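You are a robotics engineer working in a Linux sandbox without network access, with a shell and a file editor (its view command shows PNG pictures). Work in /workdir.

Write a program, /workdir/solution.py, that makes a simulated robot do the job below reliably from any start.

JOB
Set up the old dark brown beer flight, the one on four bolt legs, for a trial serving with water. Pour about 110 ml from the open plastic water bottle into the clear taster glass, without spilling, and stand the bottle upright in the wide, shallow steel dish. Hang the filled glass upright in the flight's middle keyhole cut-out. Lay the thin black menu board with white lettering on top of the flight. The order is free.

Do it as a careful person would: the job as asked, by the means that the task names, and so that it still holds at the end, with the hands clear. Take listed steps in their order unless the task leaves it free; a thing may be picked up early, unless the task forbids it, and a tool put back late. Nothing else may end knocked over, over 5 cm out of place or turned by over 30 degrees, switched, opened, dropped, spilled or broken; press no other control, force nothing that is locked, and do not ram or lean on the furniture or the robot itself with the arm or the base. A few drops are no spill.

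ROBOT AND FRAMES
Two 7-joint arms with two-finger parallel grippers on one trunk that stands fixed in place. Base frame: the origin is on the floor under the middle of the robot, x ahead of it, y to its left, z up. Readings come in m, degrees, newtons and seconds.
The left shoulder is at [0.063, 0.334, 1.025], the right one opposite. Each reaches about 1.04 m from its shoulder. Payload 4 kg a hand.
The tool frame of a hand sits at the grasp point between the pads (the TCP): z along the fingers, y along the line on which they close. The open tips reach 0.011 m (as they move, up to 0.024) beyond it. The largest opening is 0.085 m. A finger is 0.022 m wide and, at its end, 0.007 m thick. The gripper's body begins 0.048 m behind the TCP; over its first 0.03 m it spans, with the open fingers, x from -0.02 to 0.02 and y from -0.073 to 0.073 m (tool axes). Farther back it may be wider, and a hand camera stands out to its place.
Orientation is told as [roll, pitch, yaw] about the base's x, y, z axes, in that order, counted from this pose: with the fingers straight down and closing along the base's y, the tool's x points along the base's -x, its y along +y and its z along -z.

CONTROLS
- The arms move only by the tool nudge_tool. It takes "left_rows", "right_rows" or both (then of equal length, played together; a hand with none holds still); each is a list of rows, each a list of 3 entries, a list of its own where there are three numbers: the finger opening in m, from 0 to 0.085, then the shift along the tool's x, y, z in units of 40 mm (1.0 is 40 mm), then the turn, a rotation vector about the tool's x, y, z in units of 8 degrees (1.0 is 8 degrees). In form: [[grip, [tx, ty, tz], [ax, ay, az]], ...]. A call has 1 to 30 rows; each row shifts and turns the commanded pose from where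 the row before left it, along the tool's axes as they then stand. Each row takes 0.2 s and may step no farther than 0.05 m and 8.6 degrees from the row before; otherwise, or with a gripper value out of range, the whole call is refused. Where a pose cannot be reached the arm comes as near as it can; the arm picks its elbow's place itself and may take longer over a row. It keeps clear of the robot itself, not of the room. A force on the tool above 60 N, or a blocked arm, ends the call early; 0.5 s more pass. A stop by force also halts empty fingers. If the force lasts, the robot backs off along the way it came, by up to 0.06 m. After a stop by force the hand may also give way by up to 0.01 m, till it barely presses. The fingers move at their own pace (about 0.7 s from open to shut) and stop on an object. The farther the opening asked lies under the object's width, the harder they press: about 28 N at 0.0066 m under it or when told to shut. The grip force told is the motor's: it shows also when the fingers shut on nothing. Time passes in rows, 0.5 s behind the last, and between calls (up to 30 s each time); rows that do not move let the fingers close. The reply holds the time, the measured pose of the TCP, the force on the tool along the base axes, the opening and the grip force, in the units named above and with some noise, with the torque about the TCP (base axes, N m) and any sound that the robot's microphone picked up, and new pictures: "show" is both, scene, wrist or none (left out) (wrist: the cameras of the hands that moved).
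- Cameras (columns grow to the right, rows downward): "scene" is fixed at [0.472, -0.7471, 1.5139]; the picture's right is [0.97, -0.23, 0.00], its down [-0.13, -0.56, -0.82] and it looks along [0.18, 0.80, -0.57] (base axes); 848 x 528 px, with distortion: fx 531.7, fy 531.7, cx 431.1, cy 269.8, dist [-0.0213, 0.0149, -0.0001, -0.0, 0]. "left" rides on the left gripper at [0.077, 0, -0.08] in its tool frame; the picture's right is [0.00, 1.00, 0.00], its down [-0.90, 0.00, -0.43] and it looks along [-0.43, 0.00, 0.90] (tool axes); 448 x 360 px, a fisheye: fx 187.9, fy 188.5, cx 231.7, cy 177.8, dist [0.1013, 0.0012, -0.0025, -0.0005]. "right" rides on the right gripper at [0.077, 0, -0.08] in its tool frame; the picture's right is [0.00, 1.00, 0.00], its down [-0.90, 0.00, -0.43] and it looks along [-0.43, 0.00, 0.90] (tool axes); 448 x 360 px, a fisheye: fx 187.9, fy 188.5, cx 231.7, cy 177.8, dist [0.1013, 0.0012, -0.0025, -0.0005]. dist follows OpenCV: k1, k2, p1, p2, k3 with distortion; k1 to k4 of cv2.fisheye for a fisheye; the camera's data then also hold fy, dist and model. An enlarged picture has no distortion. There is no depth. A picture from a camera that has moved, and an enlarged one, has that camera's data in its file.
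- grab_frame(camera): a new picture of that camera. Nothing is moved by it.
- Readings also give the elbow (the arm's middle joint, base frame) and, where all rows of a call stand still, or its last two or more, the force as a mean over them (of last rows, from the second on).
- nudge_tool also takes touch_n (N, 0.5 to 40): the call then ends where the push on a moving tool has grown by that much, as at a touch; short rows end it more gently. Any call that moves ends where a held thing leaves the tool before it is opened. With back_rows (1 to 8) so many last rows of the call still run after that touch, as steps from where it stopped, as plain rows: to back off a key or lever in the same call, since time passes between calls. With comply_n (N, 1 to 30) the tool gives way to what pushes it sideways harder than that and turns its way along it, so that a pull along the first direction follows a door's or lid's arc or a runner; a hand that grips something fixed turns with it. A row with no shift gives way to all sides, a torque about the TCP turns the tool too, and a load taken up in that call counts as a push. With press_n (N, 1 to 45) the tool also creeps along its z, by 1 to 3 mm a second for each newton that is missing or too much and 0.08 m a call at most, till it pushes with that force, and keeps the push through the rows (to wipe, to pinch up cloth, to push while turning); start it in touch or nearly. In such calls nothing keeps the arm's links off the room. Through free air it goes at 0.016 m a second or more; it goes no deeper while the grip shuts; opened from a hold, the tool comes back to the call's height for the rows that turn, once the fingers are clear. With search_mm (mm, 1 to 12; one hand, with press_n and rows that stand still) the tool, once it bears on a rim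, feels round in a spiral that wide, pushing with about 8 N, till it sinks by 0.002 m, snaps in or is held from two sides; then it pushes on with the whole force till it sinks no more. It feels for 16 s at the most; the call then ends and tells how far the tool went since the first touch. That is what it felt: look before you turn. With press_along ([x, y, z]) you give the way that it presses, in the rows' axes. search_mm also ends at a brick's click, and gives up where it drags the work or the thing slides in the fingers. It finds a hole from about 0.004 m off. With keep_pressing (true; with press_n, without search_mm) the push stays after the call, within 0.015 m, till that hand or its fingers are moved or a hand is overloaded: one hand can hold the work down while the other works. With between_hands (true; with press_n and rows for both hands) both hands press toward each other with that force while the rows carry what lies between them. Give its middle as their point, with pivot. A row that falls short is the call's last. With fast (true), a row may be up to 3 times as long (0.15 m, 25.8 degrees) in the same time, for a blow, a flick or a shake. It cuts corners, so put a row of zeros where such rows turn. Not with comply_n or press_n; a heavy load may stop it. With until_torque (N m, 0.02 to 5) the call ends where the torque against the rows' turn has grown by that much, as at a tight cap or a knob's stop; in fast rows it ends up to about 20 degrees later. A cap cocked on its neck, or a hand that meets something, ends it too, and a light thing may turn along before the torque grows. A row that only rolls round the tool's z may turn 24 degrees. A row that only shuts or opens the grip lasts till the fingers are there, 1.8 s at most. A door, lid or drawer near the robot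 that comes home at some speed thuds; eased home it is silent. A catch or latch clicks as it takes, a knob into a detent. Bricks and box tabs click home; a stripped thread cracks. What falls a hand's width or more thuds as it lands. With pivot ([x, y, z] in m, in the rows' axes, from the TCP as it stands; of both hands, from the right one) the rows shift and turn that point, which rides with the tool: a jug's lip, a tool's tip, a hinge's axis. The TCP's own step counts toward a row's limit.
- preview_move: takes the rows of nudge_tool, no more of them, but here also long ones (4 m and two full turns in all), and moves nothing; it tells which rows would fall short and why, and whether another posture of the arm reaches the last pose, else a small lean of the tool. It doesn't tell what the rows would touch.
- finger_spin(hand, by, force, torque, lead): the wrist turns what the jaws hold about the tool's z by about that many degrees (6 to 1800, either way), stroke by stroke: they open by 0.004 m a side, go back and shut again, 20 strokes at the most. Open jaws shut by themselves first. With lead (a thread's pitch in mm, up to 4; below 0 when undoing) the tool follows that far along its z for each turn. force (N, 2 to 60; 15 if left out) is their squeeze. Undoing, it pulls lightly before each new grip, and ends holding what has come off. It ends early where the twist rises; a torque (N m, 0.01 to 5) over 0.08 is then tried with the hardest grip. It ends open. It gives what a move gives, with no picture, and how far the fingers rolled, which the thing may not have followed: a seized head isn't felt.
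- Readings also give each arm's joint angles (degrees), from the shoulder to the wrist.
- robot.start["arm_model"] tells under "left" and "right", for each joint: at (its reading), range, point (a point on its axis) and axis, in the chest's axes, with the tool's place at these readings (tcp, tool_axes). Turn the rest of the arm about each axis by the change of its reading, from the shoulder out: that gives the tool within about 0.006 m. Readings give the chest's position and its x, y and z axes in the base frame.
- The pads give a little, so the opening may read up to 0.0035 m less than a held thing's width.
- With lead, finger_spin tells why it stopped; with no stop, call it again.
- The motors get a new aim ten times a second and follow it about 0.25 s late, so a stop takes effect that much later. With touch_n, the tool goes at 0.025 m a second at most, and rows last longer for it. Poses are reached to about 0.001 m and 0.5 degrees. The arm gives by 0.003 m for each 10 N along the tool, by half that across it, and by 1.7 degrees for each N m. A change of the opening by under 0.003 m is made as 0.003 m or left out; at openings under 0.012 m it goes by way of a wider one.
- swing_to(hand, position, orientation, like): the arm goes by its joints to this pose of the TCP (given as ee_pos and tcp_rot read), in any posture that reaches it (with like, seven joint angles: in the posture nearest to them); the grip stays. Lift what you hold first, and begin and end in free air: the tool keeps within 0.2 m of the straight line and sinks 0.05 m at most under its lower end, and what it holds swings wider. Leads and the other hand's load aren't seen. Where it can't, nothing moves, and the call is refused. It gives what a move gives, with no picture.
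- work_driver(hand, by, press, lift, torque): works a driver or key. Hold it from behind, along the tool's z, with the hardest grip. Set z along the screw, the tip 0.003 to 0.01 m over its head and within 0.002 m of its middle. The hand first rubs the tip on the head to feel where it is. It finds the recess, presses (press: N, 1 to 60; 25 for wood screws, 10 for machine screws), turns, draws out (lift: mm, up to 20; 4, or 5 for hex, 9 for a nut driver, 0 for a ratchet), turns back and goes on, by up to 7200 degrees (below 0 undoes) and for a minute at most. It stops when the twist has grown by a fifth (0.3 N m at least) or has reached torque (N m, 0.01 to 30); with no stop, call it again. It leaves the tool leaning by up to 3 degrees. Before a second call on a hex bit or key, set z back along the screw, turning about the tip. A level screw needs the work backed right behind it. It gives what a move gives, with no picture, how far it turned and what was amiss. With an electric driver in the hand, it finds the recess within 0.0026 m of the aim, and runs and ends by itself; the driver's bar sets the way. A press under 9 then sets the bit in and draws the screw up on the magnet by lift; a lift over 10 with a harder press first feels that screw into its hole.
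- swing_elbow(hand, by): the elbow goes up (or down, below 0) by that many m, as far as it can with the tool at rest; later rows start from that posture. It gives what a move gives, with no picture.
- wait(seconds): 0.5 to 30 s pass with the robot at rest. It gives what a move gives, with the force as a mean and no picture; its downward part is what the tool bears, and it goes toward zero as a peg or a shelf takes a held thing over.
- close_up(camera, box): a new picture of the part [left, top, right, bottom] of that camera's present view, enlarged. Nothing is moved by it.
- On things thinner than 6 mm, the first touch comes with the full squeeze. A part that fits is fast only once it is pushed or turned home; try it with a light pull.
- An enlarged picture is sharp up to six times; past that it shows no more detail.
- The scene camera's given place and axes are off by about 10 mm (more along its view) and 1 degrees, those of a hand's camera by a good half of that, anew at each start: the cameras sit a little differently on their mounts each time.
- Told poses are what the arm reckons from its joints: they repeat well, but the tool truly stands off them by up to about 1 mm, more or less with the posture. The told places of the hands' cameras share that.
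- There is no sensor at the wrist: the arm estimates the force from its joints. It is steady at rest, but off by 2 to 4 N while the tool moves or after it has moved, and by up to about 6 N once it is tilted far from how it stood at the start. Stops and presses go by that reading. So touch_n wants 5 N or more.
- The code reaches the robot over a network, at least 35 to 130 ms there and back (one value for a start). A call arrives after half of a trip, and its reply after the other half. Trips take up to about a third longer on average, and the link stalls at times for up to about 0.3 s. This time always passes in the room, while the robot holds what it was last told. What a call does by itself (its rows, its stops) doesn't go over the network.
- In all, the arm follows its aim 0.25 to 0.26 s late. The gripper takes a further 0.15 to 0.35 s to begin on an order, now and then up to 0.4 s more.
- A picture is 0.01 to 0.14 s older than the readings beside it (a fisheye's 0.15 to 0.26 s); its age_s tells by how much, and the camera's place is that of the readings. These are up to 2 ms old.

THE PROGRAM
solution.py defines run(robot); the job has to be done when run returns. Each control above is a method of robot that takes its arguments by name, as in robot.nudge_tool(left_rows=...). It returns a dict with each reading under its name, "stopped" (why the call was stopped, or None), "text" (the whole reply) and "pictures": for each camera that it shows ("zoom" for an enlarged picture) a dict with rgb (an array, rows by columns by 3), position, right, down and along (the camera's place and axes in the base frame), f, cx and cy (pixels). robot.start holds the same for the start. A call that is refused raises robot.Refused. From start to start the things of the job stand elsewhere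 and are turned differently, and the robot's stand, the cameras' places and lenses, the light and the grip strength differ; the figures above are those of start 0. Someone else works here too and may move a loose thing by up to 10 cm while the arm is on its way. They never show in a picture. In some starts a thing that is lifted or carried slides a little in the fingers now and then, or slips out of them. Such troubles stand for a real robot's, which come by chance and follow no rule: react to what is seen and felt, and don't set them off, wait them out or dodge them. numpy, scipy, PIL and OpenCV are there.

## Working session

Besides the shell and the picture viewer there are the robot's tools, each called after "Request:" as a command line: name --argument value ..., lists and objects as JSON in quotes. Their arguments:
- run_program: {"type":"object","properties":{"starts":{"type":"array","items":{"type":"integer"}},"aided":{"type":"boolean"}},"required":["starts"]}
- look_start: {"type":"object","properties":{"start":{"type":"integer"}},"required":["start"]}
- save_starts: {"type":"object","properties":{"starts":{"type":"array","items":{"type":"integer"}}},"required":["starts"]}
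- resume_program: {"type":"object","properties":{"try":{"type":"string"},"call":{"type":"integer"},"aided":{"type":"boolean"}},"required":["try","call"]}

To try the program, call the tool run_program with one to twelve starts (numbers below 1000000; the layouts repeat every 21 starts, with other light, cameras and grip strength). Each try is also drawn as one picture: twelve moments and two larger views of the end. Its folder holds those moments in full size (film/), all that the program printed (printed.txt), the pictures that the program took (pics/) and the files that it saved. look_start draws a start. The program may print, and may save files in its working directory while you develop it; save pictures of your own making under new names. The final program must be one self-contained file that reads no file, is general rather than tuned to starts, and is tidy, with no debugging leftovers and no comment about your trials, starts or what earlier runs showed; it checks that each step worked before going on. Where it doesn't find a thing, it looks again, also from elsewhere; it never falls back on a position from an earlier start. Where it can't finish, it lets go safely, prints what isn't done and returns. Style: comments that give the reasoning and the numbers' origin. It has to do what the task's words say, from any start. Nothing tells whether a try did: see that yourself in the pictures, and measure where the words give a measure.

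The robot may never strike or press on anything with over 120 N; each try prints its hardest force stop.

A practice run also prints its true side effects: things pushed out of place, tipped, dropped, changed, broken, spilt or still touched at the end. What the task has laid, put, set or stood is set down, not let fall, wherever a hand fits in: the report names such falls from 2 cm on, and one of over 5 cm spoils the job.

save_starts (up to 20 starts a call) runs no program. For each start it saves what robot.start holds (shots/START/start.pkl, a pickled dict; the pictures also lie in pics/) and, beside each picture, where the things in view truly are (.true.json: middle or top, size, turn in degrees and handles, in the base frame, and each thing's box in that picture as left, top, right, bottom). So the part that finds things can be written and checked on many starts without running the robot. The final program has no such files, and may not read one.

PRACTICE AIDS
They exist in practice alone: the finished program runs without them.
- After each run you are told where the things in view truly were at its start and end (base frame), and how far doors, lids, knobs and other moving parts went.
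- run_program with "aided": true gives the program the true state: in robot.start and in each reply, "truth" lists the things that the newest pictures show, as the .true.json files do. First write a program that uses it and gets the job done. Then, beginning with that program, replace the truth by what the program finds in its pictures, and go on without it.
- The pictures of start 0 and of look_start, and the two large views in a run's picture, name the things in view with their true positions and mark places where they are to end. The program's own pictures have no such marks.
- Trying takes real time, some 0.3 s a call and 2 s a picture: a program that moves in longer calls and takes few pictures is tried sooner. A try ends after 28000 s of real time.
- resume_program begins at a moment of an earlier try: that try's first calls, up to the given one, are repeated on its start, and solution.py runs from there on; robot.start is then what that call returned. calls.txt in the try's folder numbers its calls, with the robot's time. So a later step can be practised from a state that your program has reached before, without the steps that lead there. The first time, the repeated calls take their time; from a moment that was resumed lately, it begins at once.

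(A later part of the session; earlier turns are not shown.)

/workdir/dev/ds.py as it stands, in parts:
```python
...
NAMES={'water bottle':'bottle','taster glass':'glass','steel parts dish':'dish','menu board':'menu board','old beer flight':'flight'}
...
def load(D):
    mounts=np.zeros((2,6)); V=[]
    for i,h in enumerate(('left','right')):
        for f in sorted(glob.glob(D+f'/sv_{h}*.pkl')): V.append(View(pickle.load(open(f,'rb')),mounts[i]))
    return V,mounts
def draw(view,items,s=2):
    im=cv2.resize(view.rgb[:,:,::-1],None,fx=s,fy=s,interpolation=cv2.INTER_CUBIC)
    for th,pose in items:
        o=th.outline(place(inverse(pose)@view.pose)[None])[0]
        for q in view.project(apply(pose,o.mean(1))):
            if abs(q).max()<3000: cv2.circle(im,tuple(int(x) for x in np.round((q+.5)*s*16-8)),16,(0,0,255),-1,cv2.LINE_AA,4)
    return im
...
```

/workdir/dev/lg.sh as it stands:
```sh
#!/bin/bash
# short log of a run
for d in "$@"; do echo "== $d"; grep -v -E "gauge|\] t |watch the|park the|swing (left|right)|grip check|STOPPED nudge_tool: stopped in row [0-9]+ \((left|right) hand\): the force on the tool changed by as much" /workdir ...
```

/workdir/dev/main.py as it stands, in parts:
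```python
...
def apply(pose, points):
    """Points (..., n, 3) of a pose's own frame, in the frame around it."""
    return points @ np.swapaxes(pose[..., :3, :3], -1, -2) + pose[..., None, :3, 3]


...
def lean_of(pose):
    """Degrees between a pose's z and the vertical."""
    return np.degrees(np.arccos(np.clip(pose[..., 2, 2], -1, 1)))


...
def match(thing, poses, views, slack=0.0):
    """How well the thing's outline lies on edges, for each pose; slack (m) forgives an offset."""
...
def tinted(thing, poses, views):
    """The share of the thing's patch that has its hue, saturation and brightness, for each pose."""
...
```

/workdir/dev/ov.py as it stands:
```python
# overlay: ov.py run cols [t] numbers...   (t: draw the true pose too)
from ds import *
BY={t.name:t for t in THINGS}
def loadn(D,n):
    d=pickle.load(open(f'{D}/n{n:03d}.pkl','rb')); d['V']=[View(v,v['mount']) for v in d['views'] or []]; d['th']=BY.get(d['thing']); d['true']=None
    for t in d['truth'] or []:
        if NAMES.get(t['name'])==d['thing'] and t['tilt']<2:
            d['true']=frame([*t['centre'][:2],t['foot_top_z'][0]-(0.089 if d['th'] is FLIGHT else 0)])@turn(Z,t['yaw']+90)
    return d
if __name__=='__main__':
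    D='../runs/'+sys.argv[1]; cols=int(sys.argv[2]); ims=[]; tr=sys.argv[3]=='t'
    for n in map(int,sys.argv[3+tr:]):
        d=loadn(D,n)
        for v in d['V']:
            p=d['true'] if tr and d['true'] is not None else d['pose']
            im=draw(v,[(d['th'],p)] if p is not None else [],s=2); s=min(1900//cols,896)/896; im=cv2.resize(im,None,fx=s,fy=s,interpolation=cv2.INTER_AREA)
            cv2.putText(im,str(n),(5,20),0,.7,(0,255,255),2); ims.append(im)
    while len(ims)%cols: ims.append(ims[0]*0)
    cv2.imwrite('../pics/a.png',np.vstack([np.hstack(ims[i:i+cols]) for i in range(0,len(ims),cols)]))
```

Request:
run_program --starts '[4,7,9,17]' --aided true

```text
start 4: the program ran to its end; ended at 482 s after 332 calls; force stops 0; side effects: glass is still touched; picture: runs/017_start4/film.png
truly, at the start (base frame, m): water bottle middle [0.721, -0.126, 0.966], turned 81.0 degrees; taster glass middle [0.419, -0.111, 0.913], turned 69.0 degrees; steel parts dish middle [0.458, -0.283, 0.881], turned -51.0 degrees; old beer flight second keyhole top [0.702, 0.1, 0.906], turned -90.0 degrees; menu board middle [0.5, 0.18, 0.881], turned -90.0 degrees; old beer flight middle [0.733, 0.1, 0.959], turned -90.0 degrees; cherry offcut middle [0.5, 0.18, 0.87], turned -90.0 degrees; grimy carriage bolt middle [0.677, 0.234, 0.917], turned -90.0 degrees; small-headed carriage bolt middle [0.675, -0.033, 0.917], turned -90.0 degrees; lid middle [0.45, -0.43, 0.866], turned -90.0 degrees
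truly, at the end (base frame, m): water bottle middle [0.456, -0.283, 0.98], turned 150.0 degrees; taster glass middle [0.704, 0.014, 1.055], turned 130.0 degrees; steel parts dish middle [0.458, -0.283, 0.881], turned -51.0 degrees; old beer flight second keyhole top [0.702, 0.1, 0.906], turned -90.0 degrees; menu board middle [0.767, 0.102, 0.97], turned -90.0 degrees; old beer flight middle [0.733, 0.1, 0.959], turned -90.0 degrees; small-headed carriage bolt middle [0.675, -0.033, 0.917], turned -90.0 degrees; grimy carriage bolt middle [0.791, -0.025, 0.917], turned -90.0 degrees; second toolbox latch middle [0.906, -0.072, 0.958], turned to -0.0 degrees (shut 0.0, open 80.0); oak flight board middle [0.73, -0.4, 0.975], turned -90.0 degrees; grimy carriage bolt middle [0.677, 0.234, 0.917], turned -90.0 degrees; sandpaper strip middle [0.863, -0.042, 0.86], its own corners [[0.857, 0.019, 0.86], [0.83, -0.093, 0.86], [0.868, -0.102, 0.861], [0.896, 0.009, 0.86]], 100% lying open; first toolbox latch middle [0.906, 0.162, 0.958], turned to -0.0 degrees (shut 0.0, open 80.0); grimy carriage bolt middle [0.793, 0.233, 0.917], turned -90.0 degrees; thin walnut strip middle [0.893, -0.005, 0.863], turned -91.0 degrees; toolbox handle middle [1.002, 0.045, 1.021], turned to -0.0 degrees (shut 0.0, open 90.0)
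truly, parts that move: work light button slides from 0 (shut) to 2 (open) mm: -0 at the start, -0 to -0 on the way, -0 at the end; first toolbox latch turns from 0 (shut) to 80 (open) degrees: -0 at the start, -0 to -0 on the way, -0 at the end; toolbox handle turns from 0 (shut) to 90 (open) degrees: -0 at the start, -0 to -0 on the way, -0 at the end; second toolbox latch turns from 0 (shut) to 80 (open) degrees: -0 at the start, -0 to -0 on the way, -0 at the end; top tool drawer slides from 0 (shut) to 360 (open) mm: 0 at the start, 0 to 0 on the way, 0 at the end; middle tool drawer slides from 0 (shut) to 360 (open) mm: 0 at the start, 0 to 0 on the way, 0 at the end; toolbox lid turns from 0 (shut) to 100 (open) degrees: -0 at the start, -0 to -0 on the way, -0 at the end; top supply drawer slides from 0 (shut) to 360 (open) mm: 0 at the start, 0 to 0 on the way, 0 at the end
Trouble while trying to hang the glass: the flight is no longer where it was.
Trouble while trying to hang the glass: the flight does not show from any side.
Trouble while trying to hang the glass: the flight does not show from any side.
Trouble while trying to hang the glass: the flight is no longer where it was.
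Trouble while trying to hang the glass: the flight does not show from any side.
Trouble while trying to hang the glass: the flight does not show from any side.
Trouble while trying to free the hands: the flight does not show from any side.
Trouble while trying to free the hands: the flight does not show from any side.
Trouble while trying to free the hands: the flight does not show from any side.
Trouble while trying to free the hands: the flight does not show from any side.
Trouble while trying to free the hands: the flight does not show from any side.
Trouble while trying to free the hands: the flight does not show from any side.
Not done: hang the glass.

start 7: the program ran to its end; ended at 348 s after 211 calls; force stops 0; side effects: none; picture: runs/017_start7/film.png
truly, at the start (base frame, m): water bottle middle [0.868, -0.137, 0.966], turned 47.0 degrees; taster glass middle [0.648, -0.118, 0.913], turned 96.0 degrees; steel parts dish middle [0.619, -0.29, 0.881], turned -161.0 degrees; old beer flight second keyhole top [0.802, 0.1, 0.906], turned -90.0 degrees; menu board middle [0.6, 0.18, 0.881], turned -90.0 degrees; old beer flight middle [0.833, 0.1, 0.959], turned -90.0 degrees; cherry offcut middle [0.6, 0.18, 0.87], turned -90.0 degrees
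truly, at the end (base frame, m): water bottle middle [0.619, -0.289, 0.98], turned 130.0 degrees; taster glass middle [0.8, 0.1, 0.96], turned 105.0 degrees; steel parts dish middle [0.619, -0.29, 0.881], turned -161.0 degrees; old beer flight second keyhole top [0.801, 0.099, 0.906], turned -90.0 degrees; menu board middle [0.871, 0.098, 0.97], turned -89.0 degrees; old beer flight middle [0.832, 0.1, 0.959], turned -90.0 degrees; small-headed carriage bolt middle [0.775, -0.033, 0.917], turned -90.0 degrees; grimy carriage bolt middle [0.777, 0.234, 0.917], turned -90.0 degrees; grimy carriage bolt middle [0.891, -0.025, 0.917], turned -90.0 degrees; grimy carriage bolt middle [0.892, 0.232, 0.917], turned -90.0 degrees; work light button middle [0.71, 0.418, 1.153], slid to -0.0 (shut 0.0, open 0.002); cherry offcut middle [0.6, 0.18, 0.87], turned -90.0 degrees; first toolbox latch middle [1.006, 0.162, 0.958], turned to -0.0 degrees (shut 0.0, open 80.0); second toolbox latch middle [1.006, -0.072, 0.958], turned to -0.0 degrees (shut 0.0, open 80.0); lid middle [0.55, -0.43, 0.866], turned -90.0 degrees; toolbox handle middle [1.102, 0.045, 1.021], turned to -0.0 degrees (shut 0.0, open 90.0)
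truly, parts that move: work light button slides from 0 (shut) to 2 (open) mm: -0 at the start, -0 to -0 on the way, -0 at the end; first toolbox latch turns from 0 (shut) to 80 (open) degrees: -0 at the start, -0 to -0 on the way, -0 at the end; second toolbox latch turns from 0 (shut) to 80 (open) degrees: -0 at the start, -0 to -0 on the way, -0 at the end; top tool drawer slides from 0 (shut) to 360 (open) mm: 0 at the start, 0 to 0 on the way, 0 at the end; middle tool drawer slides from 0 (shut) to 360 (open) mm: 0 at the start, 0 to 0 on the way, 0 at the end; toolbox handle turns from 0 (shut) to 90 (open) degrees: -0 at the start, -0 to -0 on the way, -0 at the end; toolbox lid turns from 0 (shut) to 100 (open) degrees: -0 at the start, -0 to -0 on the way, -0 at the end; top supply drawer slides from 0 (shut) to 360 (open) mm: 0 at the start, 0 to 0 on the way, 0 at the end
Done, with 113 ml in the glass.

start 9: the program ran to its end; ended at 379 s after 234 calls; force stops 0; side effects: none; picture: runs/017_start9/film.png
truly, at the start (base frame, m): water bottle middle [0.717, -0.075, 0.966], turned -31.0 degrees; taster glass middle [0.43, 0.139, 0.913], turned -97.0 degrees; steel parts dish middle [0.493, -0.188, 0.881], turned 48.0 degrees; old beer flight second keyhole top [0.752, 0.15, 0.906], turned -90.0 degrees; menu board middle [0.55, 0.23, 0.881], turned -90.0 degrees; old beer flight middle [0.783, 0.15, 0.959], turned -90.0 degrees; work light button middle [0.66, 0.468, 1.153], slid to -0.0 (shut 0.0, open 0.002); cherry offcut middle [0.55, 0.23, 0.87], turned -90.0 degrees; lid middle [0.5, -0.38, 0.866], turned -90.0 degrees; grimy carriage bolt middle [0.727, 0.284, 0.917], turned -90.0 degrees
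truly, at the end (base frame, m): water bottle middle [0.493, -0.186, 0.98], turned 30.0 degrees; taster glass middle [0.749, 0.06, 0.964], turned -107.0 degrees; steel parts dish middle [0.493, -0.188, 0.881], turned 48.0 degrees; old beer flight second keyhole top [0.752, 0.15, 0.906], turned -90.0 degrees; menu board middle [0.818, 0.15, 0.97], turned -89.0 degrees; old beer flight middle [0.783, 0.15, 0.959], turned -90.0 degrees; small-headed carriage bolt middle [0.725, 0.017, 0.917], turned -90.0 degrees; grimy carriage bolt middle [0.841, 0.025, 0.917], turned -90.0 degrees; grimy carriage bolt middle [0.727, 0.285, 0.917], turned -90.0 degrees; second toolbox latch middle [0.956, -0.022, 0.958], turned to -0.0 degrees (shut 0.0, open 80.0); lid middle [0.5, -0.38, 0.866], turned -90.0 degrees; cherry offcut middle [0.55, 0.23, 0.87], turned -90.0 degrees; grimy carriage bolt middle [0.843, 0.283, 0.917], turned -90.0 degrees; first toolbox latch middle [0.956, 0.212, 0.958], turned to -0.0 degrees (shut 0.0, open 80.0); sandpaper strip middle [0.913, 0.008, 0.86], its own corners [[0.907, 0.069, 0.86], [0.88, -0.043, 0.86], [0.918, -0.052, 0.861], [0.946, 0.059, 0.86]], 100% lying open; toolbox handle middle [1.052, 0.095, 1.021], turned to -0.0 degrees (shut 0.0, open 90.0)
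truly, parts that move: work light button slides from 0 (shut) to 2 (open) mm: -0 at the start, -0 to -0 on the way, -0 at the end; first toolbox latch turns from 0 (shut) to 80 (open) degrees: -0 at the start, -0 to -0 on the way, -0 at the end; second toolbox latch turns from 0 (shut) to 80 (open) degrees: -0 at the start, -0 to -0 on the way, -0 at the end; top tool drawer slides from 0 (shut) to 360 (open) mm: 0 at the start, 0 to 0 on the way, 0 at the end; middle tool drawer slides from 0 (shut) to 360 (open) mm: 0 at the start, 0 to 0 on the way, 0 at the end; toolbox handle turns from 0 (shut) to 90 (open) degrees: -0 at the start, -0 to -0 on the way, -0 at the end; toolbox lid turns from 0 (shut) to 100 (open) degrees: -0 at the start, -0 to -0 on the way, -0 at the end; top supply drawer slides from 0 (shut) to 360 (open) mm: 0 at the start, 0 to 0 on the way, 0 at the end
Trouble while trying to stand the bottle in the dish: swing_to was refused: it found no way there; nothing moved.
Trouble while trying to stand the bottle in the dish: swing_to was refused: it found no way there; nothing moved.
Trouble while trying to stand the bottle in the dish: swing_to was refused: it found no way there; nothing moved.
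Trouble while trying to stand the bottle in the dish: swing_to was refused: it found no way there; nothing moved.
Trouble while trying to hang the glass: the flight is 0.087 m from where it was.
Done, with 114 ml in the glass.

start 17: the program ran to its end; ended at 369 s after 221 calls; force stops 0; side effects: none; picture: runs/017_start17/film.png
truly, at the start (base frame, m): water bottle middle [0.716, -0.13, 0.966], turned -4.0 degrees; taster glass middle [0.416, -0.051, 0.913], turned 132.0 degrees; steel parts dish middle [0.448, -0.22, 0.881], turned 48.0 degrees; old beer flight second keyhole top [0.702, 0.1, 0.906], turned -90.0 degrees; menu board middle [0.5, 0.18, 0.881], turned -90.0 degrees; old beer flight middle [0.733, 0.1, 0.959], turned -90.0 degrees; cherry offcut middle [0.5, 0.18, 0.87], turned -90.0 degrees; grimy carriage bolt middle [0.677, 0.234, 0.917], turned -90.0 degrees; small-headed carriage bolt middle [0.675, -0.033, 0.917], turned -90.0 degrees; lid middle [0.45, -0.43, 0.866], turned -90.0 degrees
truly, at the end (base frame, m): water bottle middle [0.448, -0.221, 0.98], turned -37.0 degrees; taster glass middle [0.699, 0.011, 0.96], turned 152.0 degrees; steel parts dish middle [0.448, -0.22, 0.881], turned 48.0 degrees; old beer flight second keyhole top [0.701, 0.1, 0.906], turned -90.0 degrees; menu board middle [0.766, 0.102, 0.97], turned -90.0 degrees; old beer flight middle [0.732, 0.101, 0.959], turned -90.0 degrees; small-headed carriage bolt middle [0.674, -0.032, 0.917], turned -90.0 degrees; grimy carriage bolt middle [0.79, -0.024, 0.917], turned -90.0 degrees; grimy carriage bolt middle [0.677, 0.235, 0.917], turned -90.0 degrees; second toolbox latch middle [0.906, -0.072, 0.958], turned to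 -0.0 degrees (shut 0.0, open 80.0); lid middle [0.45, -0.43, 0.866], turned -90.0 degrees; grimy carriage bolt middle [0.793, 0.233, 0.917], turned -90.0 degrees; cherry offcut middle [0.5, 0.18, 0.87], turned -90.0 degrees; first toolbox latch middle [0.906, 0.162, 0.958], turned to -0.0 degrees (shut 0.0, open 80.0); sandpaper strip middle [0.863, -0.042, 0.86], its own corners [[0.857, 0.019, 0.86], [0.83, -0.093, 0.86], [0.868, -0.102, 0.861], [0.896, 0.009, 0.86]], 100% lying open; toolbox handle middle [1.002, 0.045, 1.021], turned to -0.0 degrees (shut 0.0, open 90.0)
truly, parts that move: work light button slides from 0 (shut) to 2 (open) mm: -0 at the start, -0 to -0 on the way, -0 at the end; first toolbox latch turns from 0 (shut) to 80 (open) degrees: -0 at the start, -0 to -0 on the way, -0 at the end; toolbox handle turns from 0 (shut) to 90 (open) degrees: -0 at the start, -0 to -0 on the way, -0 at the end; second toolbox latch turns from 0 (shut) to 80 (open) degrees: -0 at the start, -0 to -0 on the way, -0 at the end; top tool drawer slides from 0 (shut) to 360 (open) mm: 0 at the start, 0 to 0 on the way, 0 at the end; middle tool drawer slides from 0 (shut) to 360 (open) mm: 0 at the start, 0 to 0 on the way, 0 at the end; toolbox lid turns from 0 (shut) to 100 (open) degrees: -0 at the start, -0 to -0 on the way, -0 at the end; top supply drawer slides from 0 (shut) to 360 (open) mm: 0 at the start, 0 to 0 on the way, 0 at the end
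Trouble while trying to hang the glass: the flight is 0.089 m from where it was.
Done, with 114 ml in the glass.
```

```bash
cd /workdir; dev/lg.sh 017_start9 | sed -n '2,7p;30,200p'; dev/lg.sh 017_start4 | grep -A14 "take the glass" | head -40; dev/lg.sh 017_start17 | grep -A20 "take the glass";  dev/lg.sh 017_start7 | grep -A20 "take the glass"; grep -h swing runs/017_start9/log.txt | cut -c1-90
```

```text
c26 41.2 bench 0.8601
c26 41.2 [1] detect flight at 0.860: 0.84 / 0.48 err [-1.4 0.4 0.1] tilt 0
c26 41.2 [2] detect dish at 0.860: 1.13 / 0.00 err [-1. 0. 0.1] tilt 0
c26 41.2 [3] detect bottle at 0.860: 0.70 / 0.07 err [-0.4 0.4 0.6] tilt 0
c26 41.2 [4] detect menu board at 0.880: 1.73 / 1.48 err [-0.4 0.6 0.1] tilt 0
c26 41.2 [5] detect glass at 0.860: 0.66 / 0.30 err [-1.4 2. -0.4] tilt 0
c77 168.3 [15] detect glass at 0.860: 0.78 / 0.28 err [-0.8 1.4 -0.4] tilt 0
c82 176.1 [16] in hand bottle score 0.25 shift [-4.4 -1.6 2.2] turn -0.6 width 0.0587 err [-0.9 3.6 0.6] tilt 45
c83 176.1 [17] detect glass at 0.860: 0.76 / 0.28 err [-0.8 1.8 -0.4] tilt 0
c88 181.8 [18] in hand bottle score 0.30 shift [ 1.4 4.4 -5. ] turn -0.2 width 0.0592 err [ 0.2 -2.2 -1.3] tilt 70
c89 181.8 [19] detect glass at 0.860: 0.75 / 0.27 err [-0.8 2.2 -0.4] tilt 0
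c162 237.0 put the bottle down: 88 of 171, cost 1.7
c162 237.0 put spot 10 level 0.07 swerve 0.00 az 55 lean 0
c163 244.3 route cost 0.0; watch az 0 pitch 30 at [ 0.23 -0.19 1.17] cost 2.1
c164 244.3 Trouble while trying to stand the bottle in the dish: swing_to was refused: it found no way there; nothing moved.
c164 244.3 put the bottle down: 93 of 171, cost 1.0
c164 244.3 put spot 14 level 0.07 swerve 0.00 az 95 lean 0
c165 249.5 route cost 0.0; watch az 0 pitch 45 at [ 0.23 -0.19 1.17] cost 1.7
c166 249.5 Trouble while trying to stand the bottle in the dish: swing_to was refused: it found no way there; nothing moved.
c166 249.5 put the bottle down: 97 of 171, cost 0.8
c166 249.5 put spot 13 level 0.07 swerve 0.00 az 85 lean 0
c167 252.9 route cost 0.0; watch az 0 pitch 45 at [ 0.23 -0.19 1.17] cost 1.7
c168 252.9 Trouble while trying to stand the bottle in the dish: swing_to was refused: it found no way there; nothing moved.
c168 252.9 put the bottle down: 98 of 171, cost 0.8
c168 252.9 put spot 11 level 0.07 swerve 0.00 az 65 lean 0
c169 256.8 route cost 0.0; watch az 0 pitch 45 at [ 0.23 -0.19 1.17] cost 1.7
c170 256.8 Trouble while trying to stand the bottle in the dish: swing_to was refused: it found no way there; nothing moved.
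c170 256.8 put the bottle down: 92 of 171, cost 0.8
c170 256.8 put spot 12 level 0.07 swerve 0.00 az 75 lean 0
c171 260.2 route cost 0.0; watch az -80 pitch 45 at [0.45 0.07 1.17] cost 1.3
c175 267.6 [52] detect dish at 0.860: 0.96 / 0.40 err [-1. 1. 0.1] tilt 0
c178 268.8 [53] in hand bottle score 0.52 shift [-8.6 -3. 3.5] turn 1.9 width 0.0587 err [-0.6 0.8 0.6] tilt 3
c182 273.4 [54] in hand bottle score 0.56 shift [0. 0. 0.] turn 0.2 width 0.0587 err [-1.2 0.2 1.2] tilt 1
c184 278.0 down: True short 0.0004 
c188 283.3 [55] detect bottle at 0.875: 0.82 / 0.00 err [-1.2 2.2 1.6] tilt 0
c194 302.4 take the glass: 40 of 60, cost 1.6
c194 302.4 grip az 20 pitch 35 
c200 314.0 [56] detect glass at 0.860: 0.88 / 0.27 err [-1.2 0.2 -0.4] tilt 0
c203 316.7 [57] detect glass at 0.860: 0.91 / 0.00 err [-0.6 0.2 -0.4] tilt 0
c205 320.7 width 0.0651 force 23.7
c206 322.5 put the glass down: 85 of 117, cost 2.5
c206 322.5 put spot 10 level 0.14 swerve 0.00 az 20 lean 0
c208 331.4 route cost 0.0; watch az 80 pitch 30 at [ 0.74 -0.11 1.17] cost 1.4
c212 338.7 [58] detect flight at 0.860: 0.33 / 0.00 err [-16.1 4.3 0.1] tilt 0
c213 338.7 [59] detect flight at 0.860: 0.50 / 0.44 err [ -2.8 -86.7 0.1] tilt 0
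c213 338.7 Trouble while trying to hang the glass: the flight is 0.087 m from where it was.
c214 344.6 put the glass down: 103 of 117, cost 1.6
c214 344.6 put spot 9 level 0.07 swerve 0.00 az 10 lean 0
c215 347.4 route cost 0.0; watch az 60 pitch 30 at [ 0.65 -0.16 1.17] cost 1.4
c219 355.3 [60] detect flight at 0.860: 0.41 / 0.33 err [ -2.4 -88.4 0.1] tilt 0
c222 356.8 [61] in hand glass score 0.49 shift [ 0.6 0. -0.6] turn 1.0 width 0.0651 err [-0.7 0.7 0.3] tilt 1
c226 362.0 [62] in hand glass score 0.48 shift [ 0.6 0. -1. ] turn -2.5 width 0.0651 err [-2.6 0.5 0.8] tilt 0
c228 366.2 down: True short 0.0056 
c232 371.3 [63] detect glass at 0.906: 0.58 / 0.00 err [ 1.7 -0. -5.4] tilt 1
c234 379.2 Done, with 114 ml in the glass.
c234 379.2 end cpu 60
81/6.1 81.5/16.8 82/27.9 82/34.7 82/39.9 82.5/47.3 83/54.3 83.5/59.3 84/69.1 84.5/75.4 84.5/83.5 84.5/89.3 84.5/95.3 84.5/99.7 84.5/103.2 84.5/104.1 84.5/105.0 85/105.9 85.5/109.6 85.5/114.2 
c182 282.9 take the glass: 40 of 60, cost 1.2
c182 282.9 grip az -30 pitch 35 
c186 291.4 [54] detect glass at 0.860: 0.92 / 0.27 err [ 0.4 -1. -0.8] tilt 0
c189 293.8 [55] detect glass at 0.860: 0.89 / 0.20 err [ 0.4 -1. -0.8] tilt 0
c191 297.5 width 0.0644 force 42.0
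c192 299.2 put the glass down: 87 of 117, cost 2.9
c192 299.2 put spot 9 level 0.14 swerve 0.00 az 10 lean 0
c194 308.1 route cost 0.0; watch az 80 pitch 30 at [ 0.69 -0.16 1.17] cost 1.4
c198 315.8 [56] detect flight at 0.860: 0.00 / 0.00
c199 315.8 [57] detect flight at 0.860: 0.36 / 0.26 err [ 0.7 -85.8 -0.3] tilt 0
c199 315.8 Trouble while trying to hang the glass: the flight is no longer where it was.
c199 315.8 look for the flight: 16 of 117, cost 0.7
c202 319.9 look for the flight: 16 of 117, cost 6.6
c205 322.6 [58] detect flight at 0.860: 0.33 / 0.28 err [ 1.6 -88.6 -0.3] tilt 0
c205 322.6 look for the flight: 16 of 117, cost 12.6
c183 293.1 take the glass: 42 of 60, cost 1.3
c183 293.1 grip az -10 pitch 35 
c187 302.4 [55] detect glass at 0.861: 0.95 / 0.00 err [-1.2 -0.4 0.2] tilt 0
c190 305.0 [56] detect glass at 0.861: 0.88 / 0.20 err [-0.8 -0.4 0.2] tilt 0
c192 309.1 width 0.0652 force 24.9
c193 310.9 put the glass down: 84 of 117, cost 2.7
c193 310.9 put spot 9 level 0.14 swerve 0.00 az 10 lean 0
c195 319.8 route cost 0.0; watch az 80 pitch 30 at [ 0.69 -0.16 1.17] cost 1.4
c199 327.8 [57] detect flight at 0.861: 0.30 / 0.00 err [-19.8 4. 0.7] tilt 0
c200 327.8 [58] detect flight at 0.861: 0.50 / 0.33 err [ 0.4 -89.2 0.7] tilt 0
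c200 327.8 Trouble while trying to hang the glass: the flight is 0.089 m from where it was.
c201 334.1 put the glass down: 101 of 117, cost 1.6
c201 334.1 put spot 9 level 0.07 swerve 0.00 az 11 lean 0
c202 337.0 route cost 0.0; watch az 60 pitch 30 at [ 0.6 -0.21 1.17] cost 1.4
c206 345.2 [59] detect flight at 0.861: 0.45 / 0.39 err [ -0.4 -89.5 0.7] tilt 0
c209 346.6 [60] in hand glass score 0.48 shift [-0.2 0.4 0.2] turn 1.5 width 0.0652 err [ 0.1 -1.9 0.4] tilt 0
c213 351.9 [61] in hand glass score 0.40 shift [0. 0.6 2. ] turn 1.7 width 0.0652 err [ 1.8 -1.1 -0.4] tilt 0
c215 356.0 down: False short 0.0006 
c219 361.0 [62] detect glass at 0.907: 0.74 / 0.00 err [ 1.2 -1. -0.8] tilt 2
c221 369.0 Done, with 114 ml in the glass.
c221 369.0 end cpu 51
c180 289.1 take the glass: 35 of 60, cost 1.1
c180 289.1 grip az -10 pitch 35 
c184 297.6 [55] detect glass at 0.859: 0.88 / 0.31 err [ 0.6 -0.6 -1.5] tilt 0
c187 300.3 [56] detect glass at 0.859: 0.65 / 0.28 err [ 2.2 -0.2 -1.5] tilt 0
c189 304.4 width 0.0652 force 37.2
c190 306.3 put the glass down: 63 of 117, cost 2.6
c190 306.3 put spot 8 level 0.14 swerve 0.00 az 0 lean 0
c191 313.4 route cost 0.0; watch az 60 pitch 30 at [ 0.7 -0.13 1.17] cost 1.4
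c195 321.1 [57] detect flight at 0.859: 0.70 / 0.25 err [-1.2 -2.2 -1. ] tilt 0
c198 322.5 [58] in hand glass score 0.46 shift [ 7.2 3. -11.3] turn -0.0 width 0.0624 err [-1.7 -2.8 -0.2] tilt 1
c202 328.5 [59] in hand glass score 0.58 shift [ 2. -2. 1.6] turn 2.1 width 0.0624 err [2.1 0. 1.3] tilt 1
c204 332.7 down: True short 0.0100 
c205 334.6 down: True short 0.0100 
c209 340.1 [60] detect glass at 0.905: 0.60 / 0.00 err [ 4.1 -1.1 -2.5] tilt 4
c211 347.8 Done, with 113 ml in the glass.
c211 347.8 end cpu 45
82/6.1 82.5/16.2 83/24.3 83.5/34.7 84/43.9 84.5/54.3 85/66.1 85/75.4 85/81.8 85/82.7 85/90.2 85/91.9 85/95.3 85/97.9 85.5/98.8 86/104.1 86.5/109.6 86.5/113.3 
c3 11.6 swing left 6 off [  5.   4. -11.  -6.   4.   5.   0.]
c4 17.2 swing right 6 off [16.  4.  1. -6.  3.  5.  1.]
c27 74.6 swing right 6 off [-0. -0. -0.  0.  0. -0. -0.]
c28 81.0 swing left 6 off [-0.  0. -0. -0.  0.  0. -0.]
c39 102.0 swing right 6 off [-0.  0. -0. -0.  0.  0. -0.]
c50 116.4 swing right 6 off [ 1. -0.  1.  0.  0. -0. -1.]
c52 124.3 swing left 6 off [-0. -0. -0.  0.  0. -0.  0.]
c53 130.8 swing right 6 off [-10.   0. -10.  -0.  -1.  -0.   1.]
c66 148.8 swing left 2 off [ 5. -0.  4.  0.  0. -0. -0.]
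c67 151.7 swing left 4 off [ 1. -0.  1. -0.  0.  0.  0.]
c68 154.6 swing left 6 off [ 1. -0.  1. -0.  0.  0. -0.]
c160 231.1 swing left 2 off [-2.  0. -2.  0.  0. -0.  0.]
c161 233.9 swing left 4 off [-7.  0. -6.  0. -0. -0.  1.]
c162 237.0 swing left 6 off [-1.  0. -1. -0. -0.  0.  1.]
c164 244.3 Trouble while trying to stand the bottle in the dish: swing_to was refused: it 
c166 249.5 Trouble while trying to stand the bottle in the dish: swing_to was refused: it 
c168 252.9 Trouble while trying to stand the bottle in the dish: swing_to was refused: it 
c170 256.8 Trouble while trying to stand the bottle in the dish: swing_to was refused: it 
c172 265.7 swing left 6 off [-5.  0. -6. -0.  1. -0. -1.]
c190 290.2 swing left 6 off [-1. -0. -1.  0. -1. -0.  1.]
c192 295.7 swing right 2 off [ 1. -0.  1. -0.  1. -0. -1.]
c193 299.0 swing right 4 off [-4.  0. -4. -0.  0.  0. -0.]
c194 302.4 swing right 6 off [-2.  0. -2. -0. -0.  0.  0.]
c195 305.6 swing left 2 off [-3. -0. -2.  0. -0. -0.  1.]
c196 308.4 swing left 4 off [-14.   0. -13.  -0.  -0.  -0.   1.]
c197 311.1 swing left 6 off [-6.  0. -7. -0.  0.  0. -0.]
c209 336.8 swing right 6 off [ 0.  0.  1. -0. -1.  0. -0.]
c214 344.6 swing right 6 off [ 0. -0.  0.  0.  0. -0. -0.]
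c216 353.4 swing right 6 off [-2.  0. -2. -0.  1. -1. -1.]
c233 377.1 swing right 6 off [-2.  0. -2. -0. -1.  0.  0.]
```

```bash
cd /workdir/dev; python3 - <<'E'
from ov import *
ims=[]
for D,ns in (('017_start9',(58,59,60)),('017_start4',(56,57)),('017_start17',(57,)),('017_start7',(57,58))):
    for n in ns:
        d=loadn('../runs/'+D,n); v=d['V'][-1]
        p=d['true'] if d['true'] is not None else d['pose']
        if p is None: p=d['at']['flight']
        im=cv2.resize(draw(v,[(d['th'],p)]),(475,475),interpolation=cv2.INTER_AREA); cv2.putText(im,'%s %d %.2f'%(D[4:],n,match(d['th'],p[None],[v])[0]),(5,20),0,.6,(0,255,255),2); ims.append(im)
cv2.imwrite('../pics/a.png',np.vstack([np.hstack(ims[:4]),np.hstack(ims[4:])]))
E
```

```text
(no output)
```

View /workdir/pics/a.png

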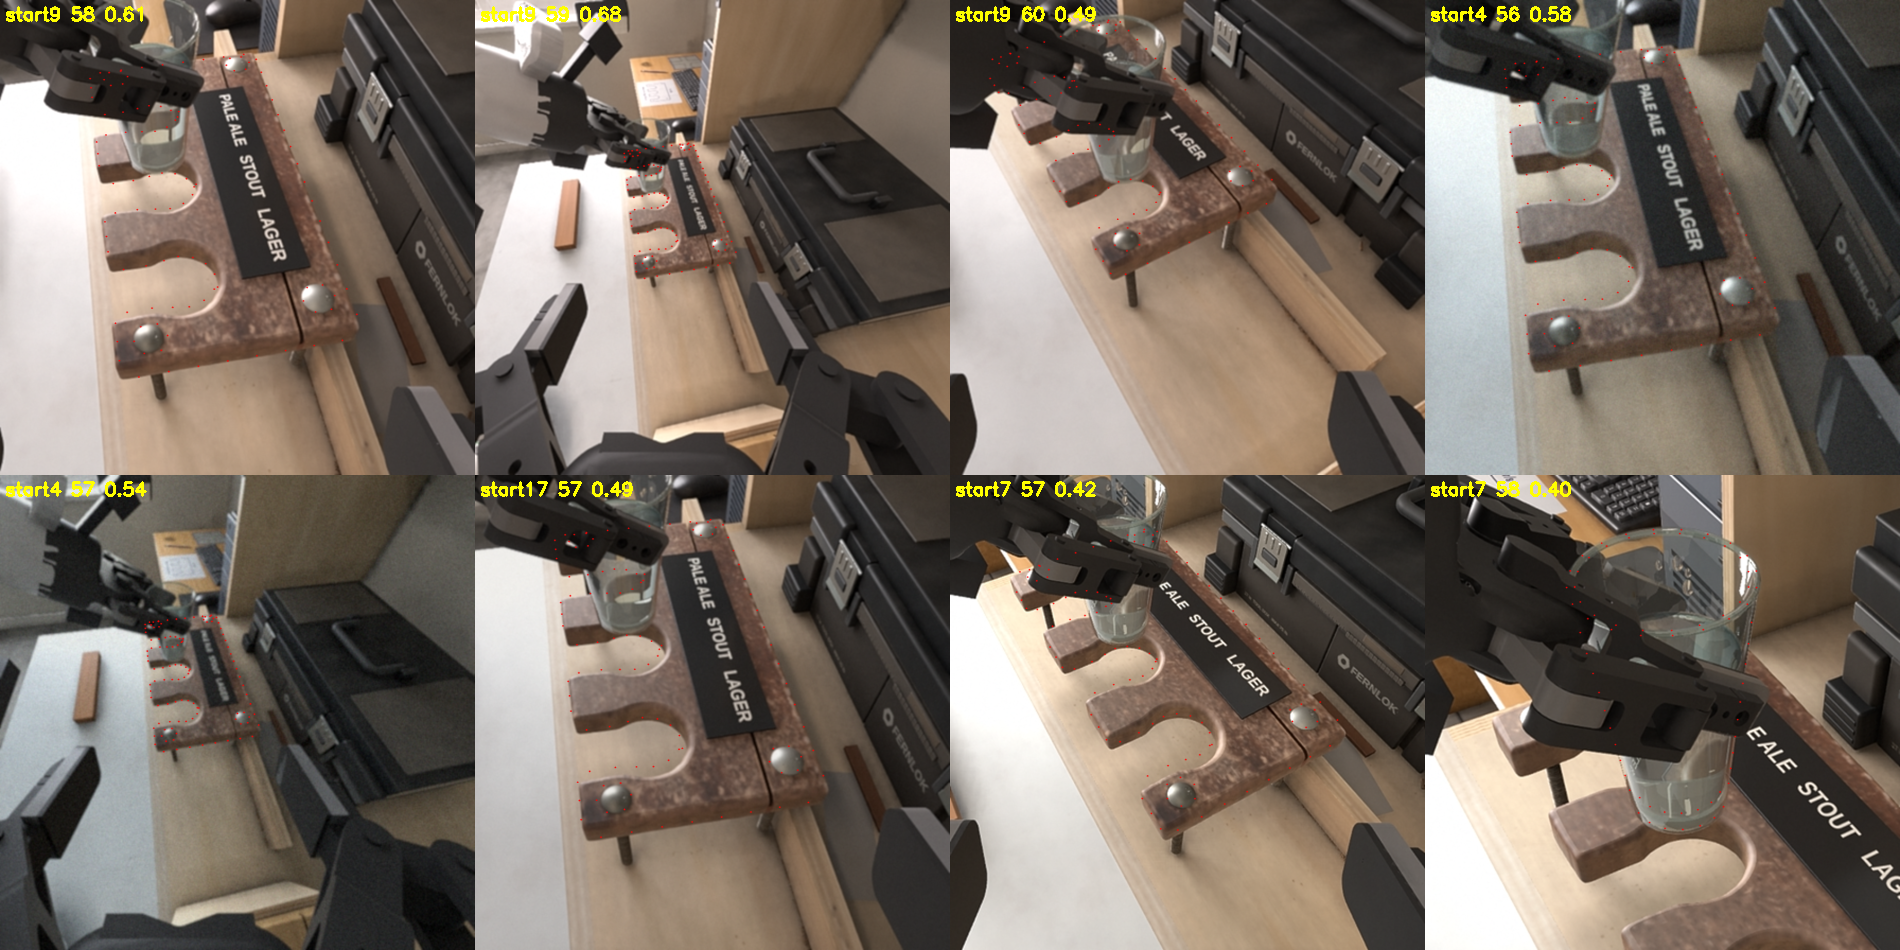

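```bash
cd /workdir/dev; cat > inh.py <<'E'
from ov import *
for D in sys.argv[1:]:
    print(D)
    for f in sorted(glob.glob(f'../runs/{D}/n*.pkl')):
        d=pickle.load(open(f,'rb'))
        if d['tool'] is None: continue
        th=BY[d['thing']]
        for t in d['truth'] or []:
            if NAMES.get(t['name'])==d['thing']:
                c=np.array([[0,0,th.height/2]]); T=inverse(d['tool'])
                tr=apply(T,np.array([t['centre']]))[0]*1000; fit=apply(T@d['pose'],c)[0]*1000; old=apply(inverse(d['grip']),c)[0]*1000
                print('  ',f[-7:-4],d['thing'],'true',tr.round(1),'tilt',t['tilt'],'| fit',fit.round(1),'lean %.1f'%lean_of(d['pose']),'| before',old.round(1),d['text'].split('score ')[1][:4],d['text'][-6:])
E
python3 inh.py 016_start1 017_start4 017_start7 017_start9 017_start17
```

```text
016_start1
   008 menu board true [-9.2  0.2 17.4] tilt 0 | fit [-8.5  0.  17.1] lean 0.2 | before [-7.6 -0.  16.3] 1.16 0.0500
   010 menu board true [-8.9  0.7 17.9] tilt 28 | fit [-3.3  0.  19.8] lean 27.9 | before [-7.6 -0.  16.3] 0.55 0.0500
   011 menu board true [-8.2  1.3 18.2] tilt 28 | fit [-7.8  0.  20.7] lean 27.9 | before [-7.6 -0.  16.3] 0.45 0.0500
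   016 bottle true [-14.2  -0.6   5.5] tilt 0 | fit [-13.  -0.   5.] lean 0.5 | before [-14.6  -0.    5.3] 0.46 0.0581
   018 bottle true [-16.2  -0.4   9.6] tilt 2 | fit [-15.3  -0.   11.3] lean 2.1 | before [-14.6  -0.    5.3] 0.34 0.0581
   020 bottle true [-16.4  -0.9   9.1] tilt 45 | fit [-13.2   0.    9.4] lean 45.0 | before [-15.3  -0.   11.3] 0.30 0.0581
   022 bottle true [-16.   -0.9   9.5] tilt 70 | fit [-14.7   0.    9.2] lean 70.2 | before [-13.2   0.    9.4] 0.26 0.0581
   060 bottle true [-16.5  -0.8   8.8] tilt 3 | fit [-14.2   0.    9.9] lean 2.7 | before [-13.2   0.    9.4] 0.45 0.0581
   061 bottle true [-15.7  -0.9   9.5] tilt 0 | fit [-13.8   0.    9.5] lean 0.3 | before [-14.2   0.    9.9] 0.42 0.0581
017_start4
   014 bottle true [-17.1  -0.1   9.2] tilt 2 | fit [-29.7  -0.4   8.3] lean 11.5 | before [-14.6  -0.    5.3] 0.29 0.0580
   016 bottle true [-16.8   0.2   9.3] tilt 42 | fit [-26.7  -1.    6.7] lean 44.0 | before [-29.7  -0.4   8.3] 0.28 0.0580
   018 bottle true [-17.4  -0.5   9.4] tilt 67 | fit [-15.9   2.    9.9] lean 67.0 | before [-26.7  -1.    6.7] 0.28 0.0580
   051 bottle true [-17.   -0.9  10. ] tilt 0 | fit [-18.3   1.4   8.6] lean 0.4 | before [-15.9   2.    9.9] 0.26 0.0580
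   052 bottle true [-16.7   0.    9.3] tilt 0 | fit [-18.2   0.8   8.7] lean 0.3 | before [-18.3   1.4   8.6] 0.29 0.0580
017_start7
   014 bottle true [-15.8  -0.2   5.5] tilt 1 | fit [-14.4   1.    6.9] lean 2.6 | before [-14.6  -0.    5.3] 0.42 0.0584
   016 bottle true [-15.6  -0.1   5.9] tilt 45 | fit [-15.9   0.4   4. ] lean 45.3 | before [-14.4   1.    6.9] 0.39 0.0584
   018 bottle true [-16.    0.1   6.1] tilt 70 | fit [-16.4   0.4   3.8] lean 70.2 | before [-15.9   0.4   4. ] 0.43 0.0584
   052 bottle true [-16.5  -0.4   9.7] tilt 3 | fit [-16.1  -0.    8.8] lean 3.1 | before [-15.9   0.4   4. ] 0.37 0.0584
   053 bottle true [-16.2   0.3   9.7] tilt 0 | fit [-16.5   0.4   8.3] lean 0.3 | before [-16.1  -0.    8.8] 0.47 0.0584
   058 glass true [-19.5   0.2   9.5] tilt 1 | fit [-20.6   3.    8.2] lean 0.2 | before [-27.8  -0.   19.5] 0.46 0.0624
   059 glass true [-20.5   1.    9.6] tilt 1 | fit [-18.3   1.   10.5] lean 1.9 | before [-20.6   3.    8.2] 0.58 0.0624
017_start9
   014 bottle true [-16.7  -0.5   0.9] tilt 0 | fit [-13.9  -1.    1.9] lean 1.0 | before [-14.6  -0.    5.3] 0.39 0.0596
   016 bottle true [-18.   -0.1   1.2] tilt 45 | fit [-18.4  -2.6   4. ] lean 44.9 | before [-13.9  -1.    1.9] 0.25 0.0587
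   018 bottle true [-17.1   0.    0.7] tilt 70 | fit [-17.    1.8  -1.1] lean 69.8 | before [-18.4  -2.6   4. ] 0.30 0.0592
   053 bottle true [-26.3  -0.4   2.6] tilt 3 | fit [-25.6  -1.2   3. ] lean 1.9 | before [-17.    1.8  -1.1] 0.52 0.0587
   054 bottle true [-26.6   0.    3.6] tilt 1 | fit [-25.6  -1.2   3.1] lean 0.3 | before [-25.6  -1.2   3. ] 0.56 0.0587
   061 glass true [-26.8   0.8  19.9] tilt 1 | fit [-26.9   0.   19.3] lean 0.8 | before [-27.8  -0.   19.5] 0.49 0.0651
   062 glass true [-27.2   0.9  19.8] tilt 0 | fit [-28.   -0.   17.3] lean 2.7 | before [-27.8  -0.   19.5] 0.48 0.0651
017_start17
   014 bottle true [-15.1   0.4   6.3] tilt 0 | fit [-16.    1.4   6.7] lean 0.4 | before [-14.6  -0.    5.3] 0.43 0.0608
   016 bottle true [-14.5   0.4   5.5] tilt 45 | fit [-15.4   1.4   6.5] lean 44.5 | before [-16.    1.4   6.7] 0.49 0.0608
   018 bottle true [-14.9  -0.1   5.6] tilt 70 | fit [-17.1   0.4  12. ] lean 68.9 | before [-16.    1.4   6.7] 0.24 0.0608
   052 bottle true [-14.8   0.2   5.5] tilt 3 | fit [-15.8   0.8   6.8] lean 3.5 | before [-17.1   0.4  12. ] 0.51 0.0608
   053 bottle true [-15.5   0.4   5.5] tilt 1 | fit [-15.7   0.4   6.9] lean 0.3 | before [-15.8   0.8   6.8] 0.53 0.0608
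   060 glass true [-27.6  -1.5  20.8] tilt 0 | fit [-27.5   0.4  20.4] lean 1.3 | before [-27.8  -0.   19.5] 0.48 0.0652
   061 glass true [-27.8  -0.8  20.7] tilt 0 | fit [-27.2   0.6  22.3] lean 1.4 | before [-27.8  -0.   19.5] 0.40 0.0652
```

```bash
cd /workdir/dev; python3 - <<'E'
from ov import *
ims=[]
for D,ns in (('017_start4',(14,16,51)),('017_start17',(18,))):
    for n in ns:
        d=loadn('../runs/'+D,n)
        for v in d['V']:
            im=cv2.resize(draw(v,[(d['th'],d['pose'])]),(475,475),interpolation=cv2.INTER_AREA); cv2.putText(im,'%s %d %.2f tint %.2f'%(D[4:],n,match(d['th'],d['pose'][None],[v])[0],tinted(BOTTLE,d['pose'][None],[v])[0]),(5,20),0,.6,(0,255,255),2); ims.append(im)
cv2.imwrite('../pics/a.png',np.vstack([np.hstack(ims[:4]),np.hstack(ims[4:])]))
E
```

```text
(no output)
```

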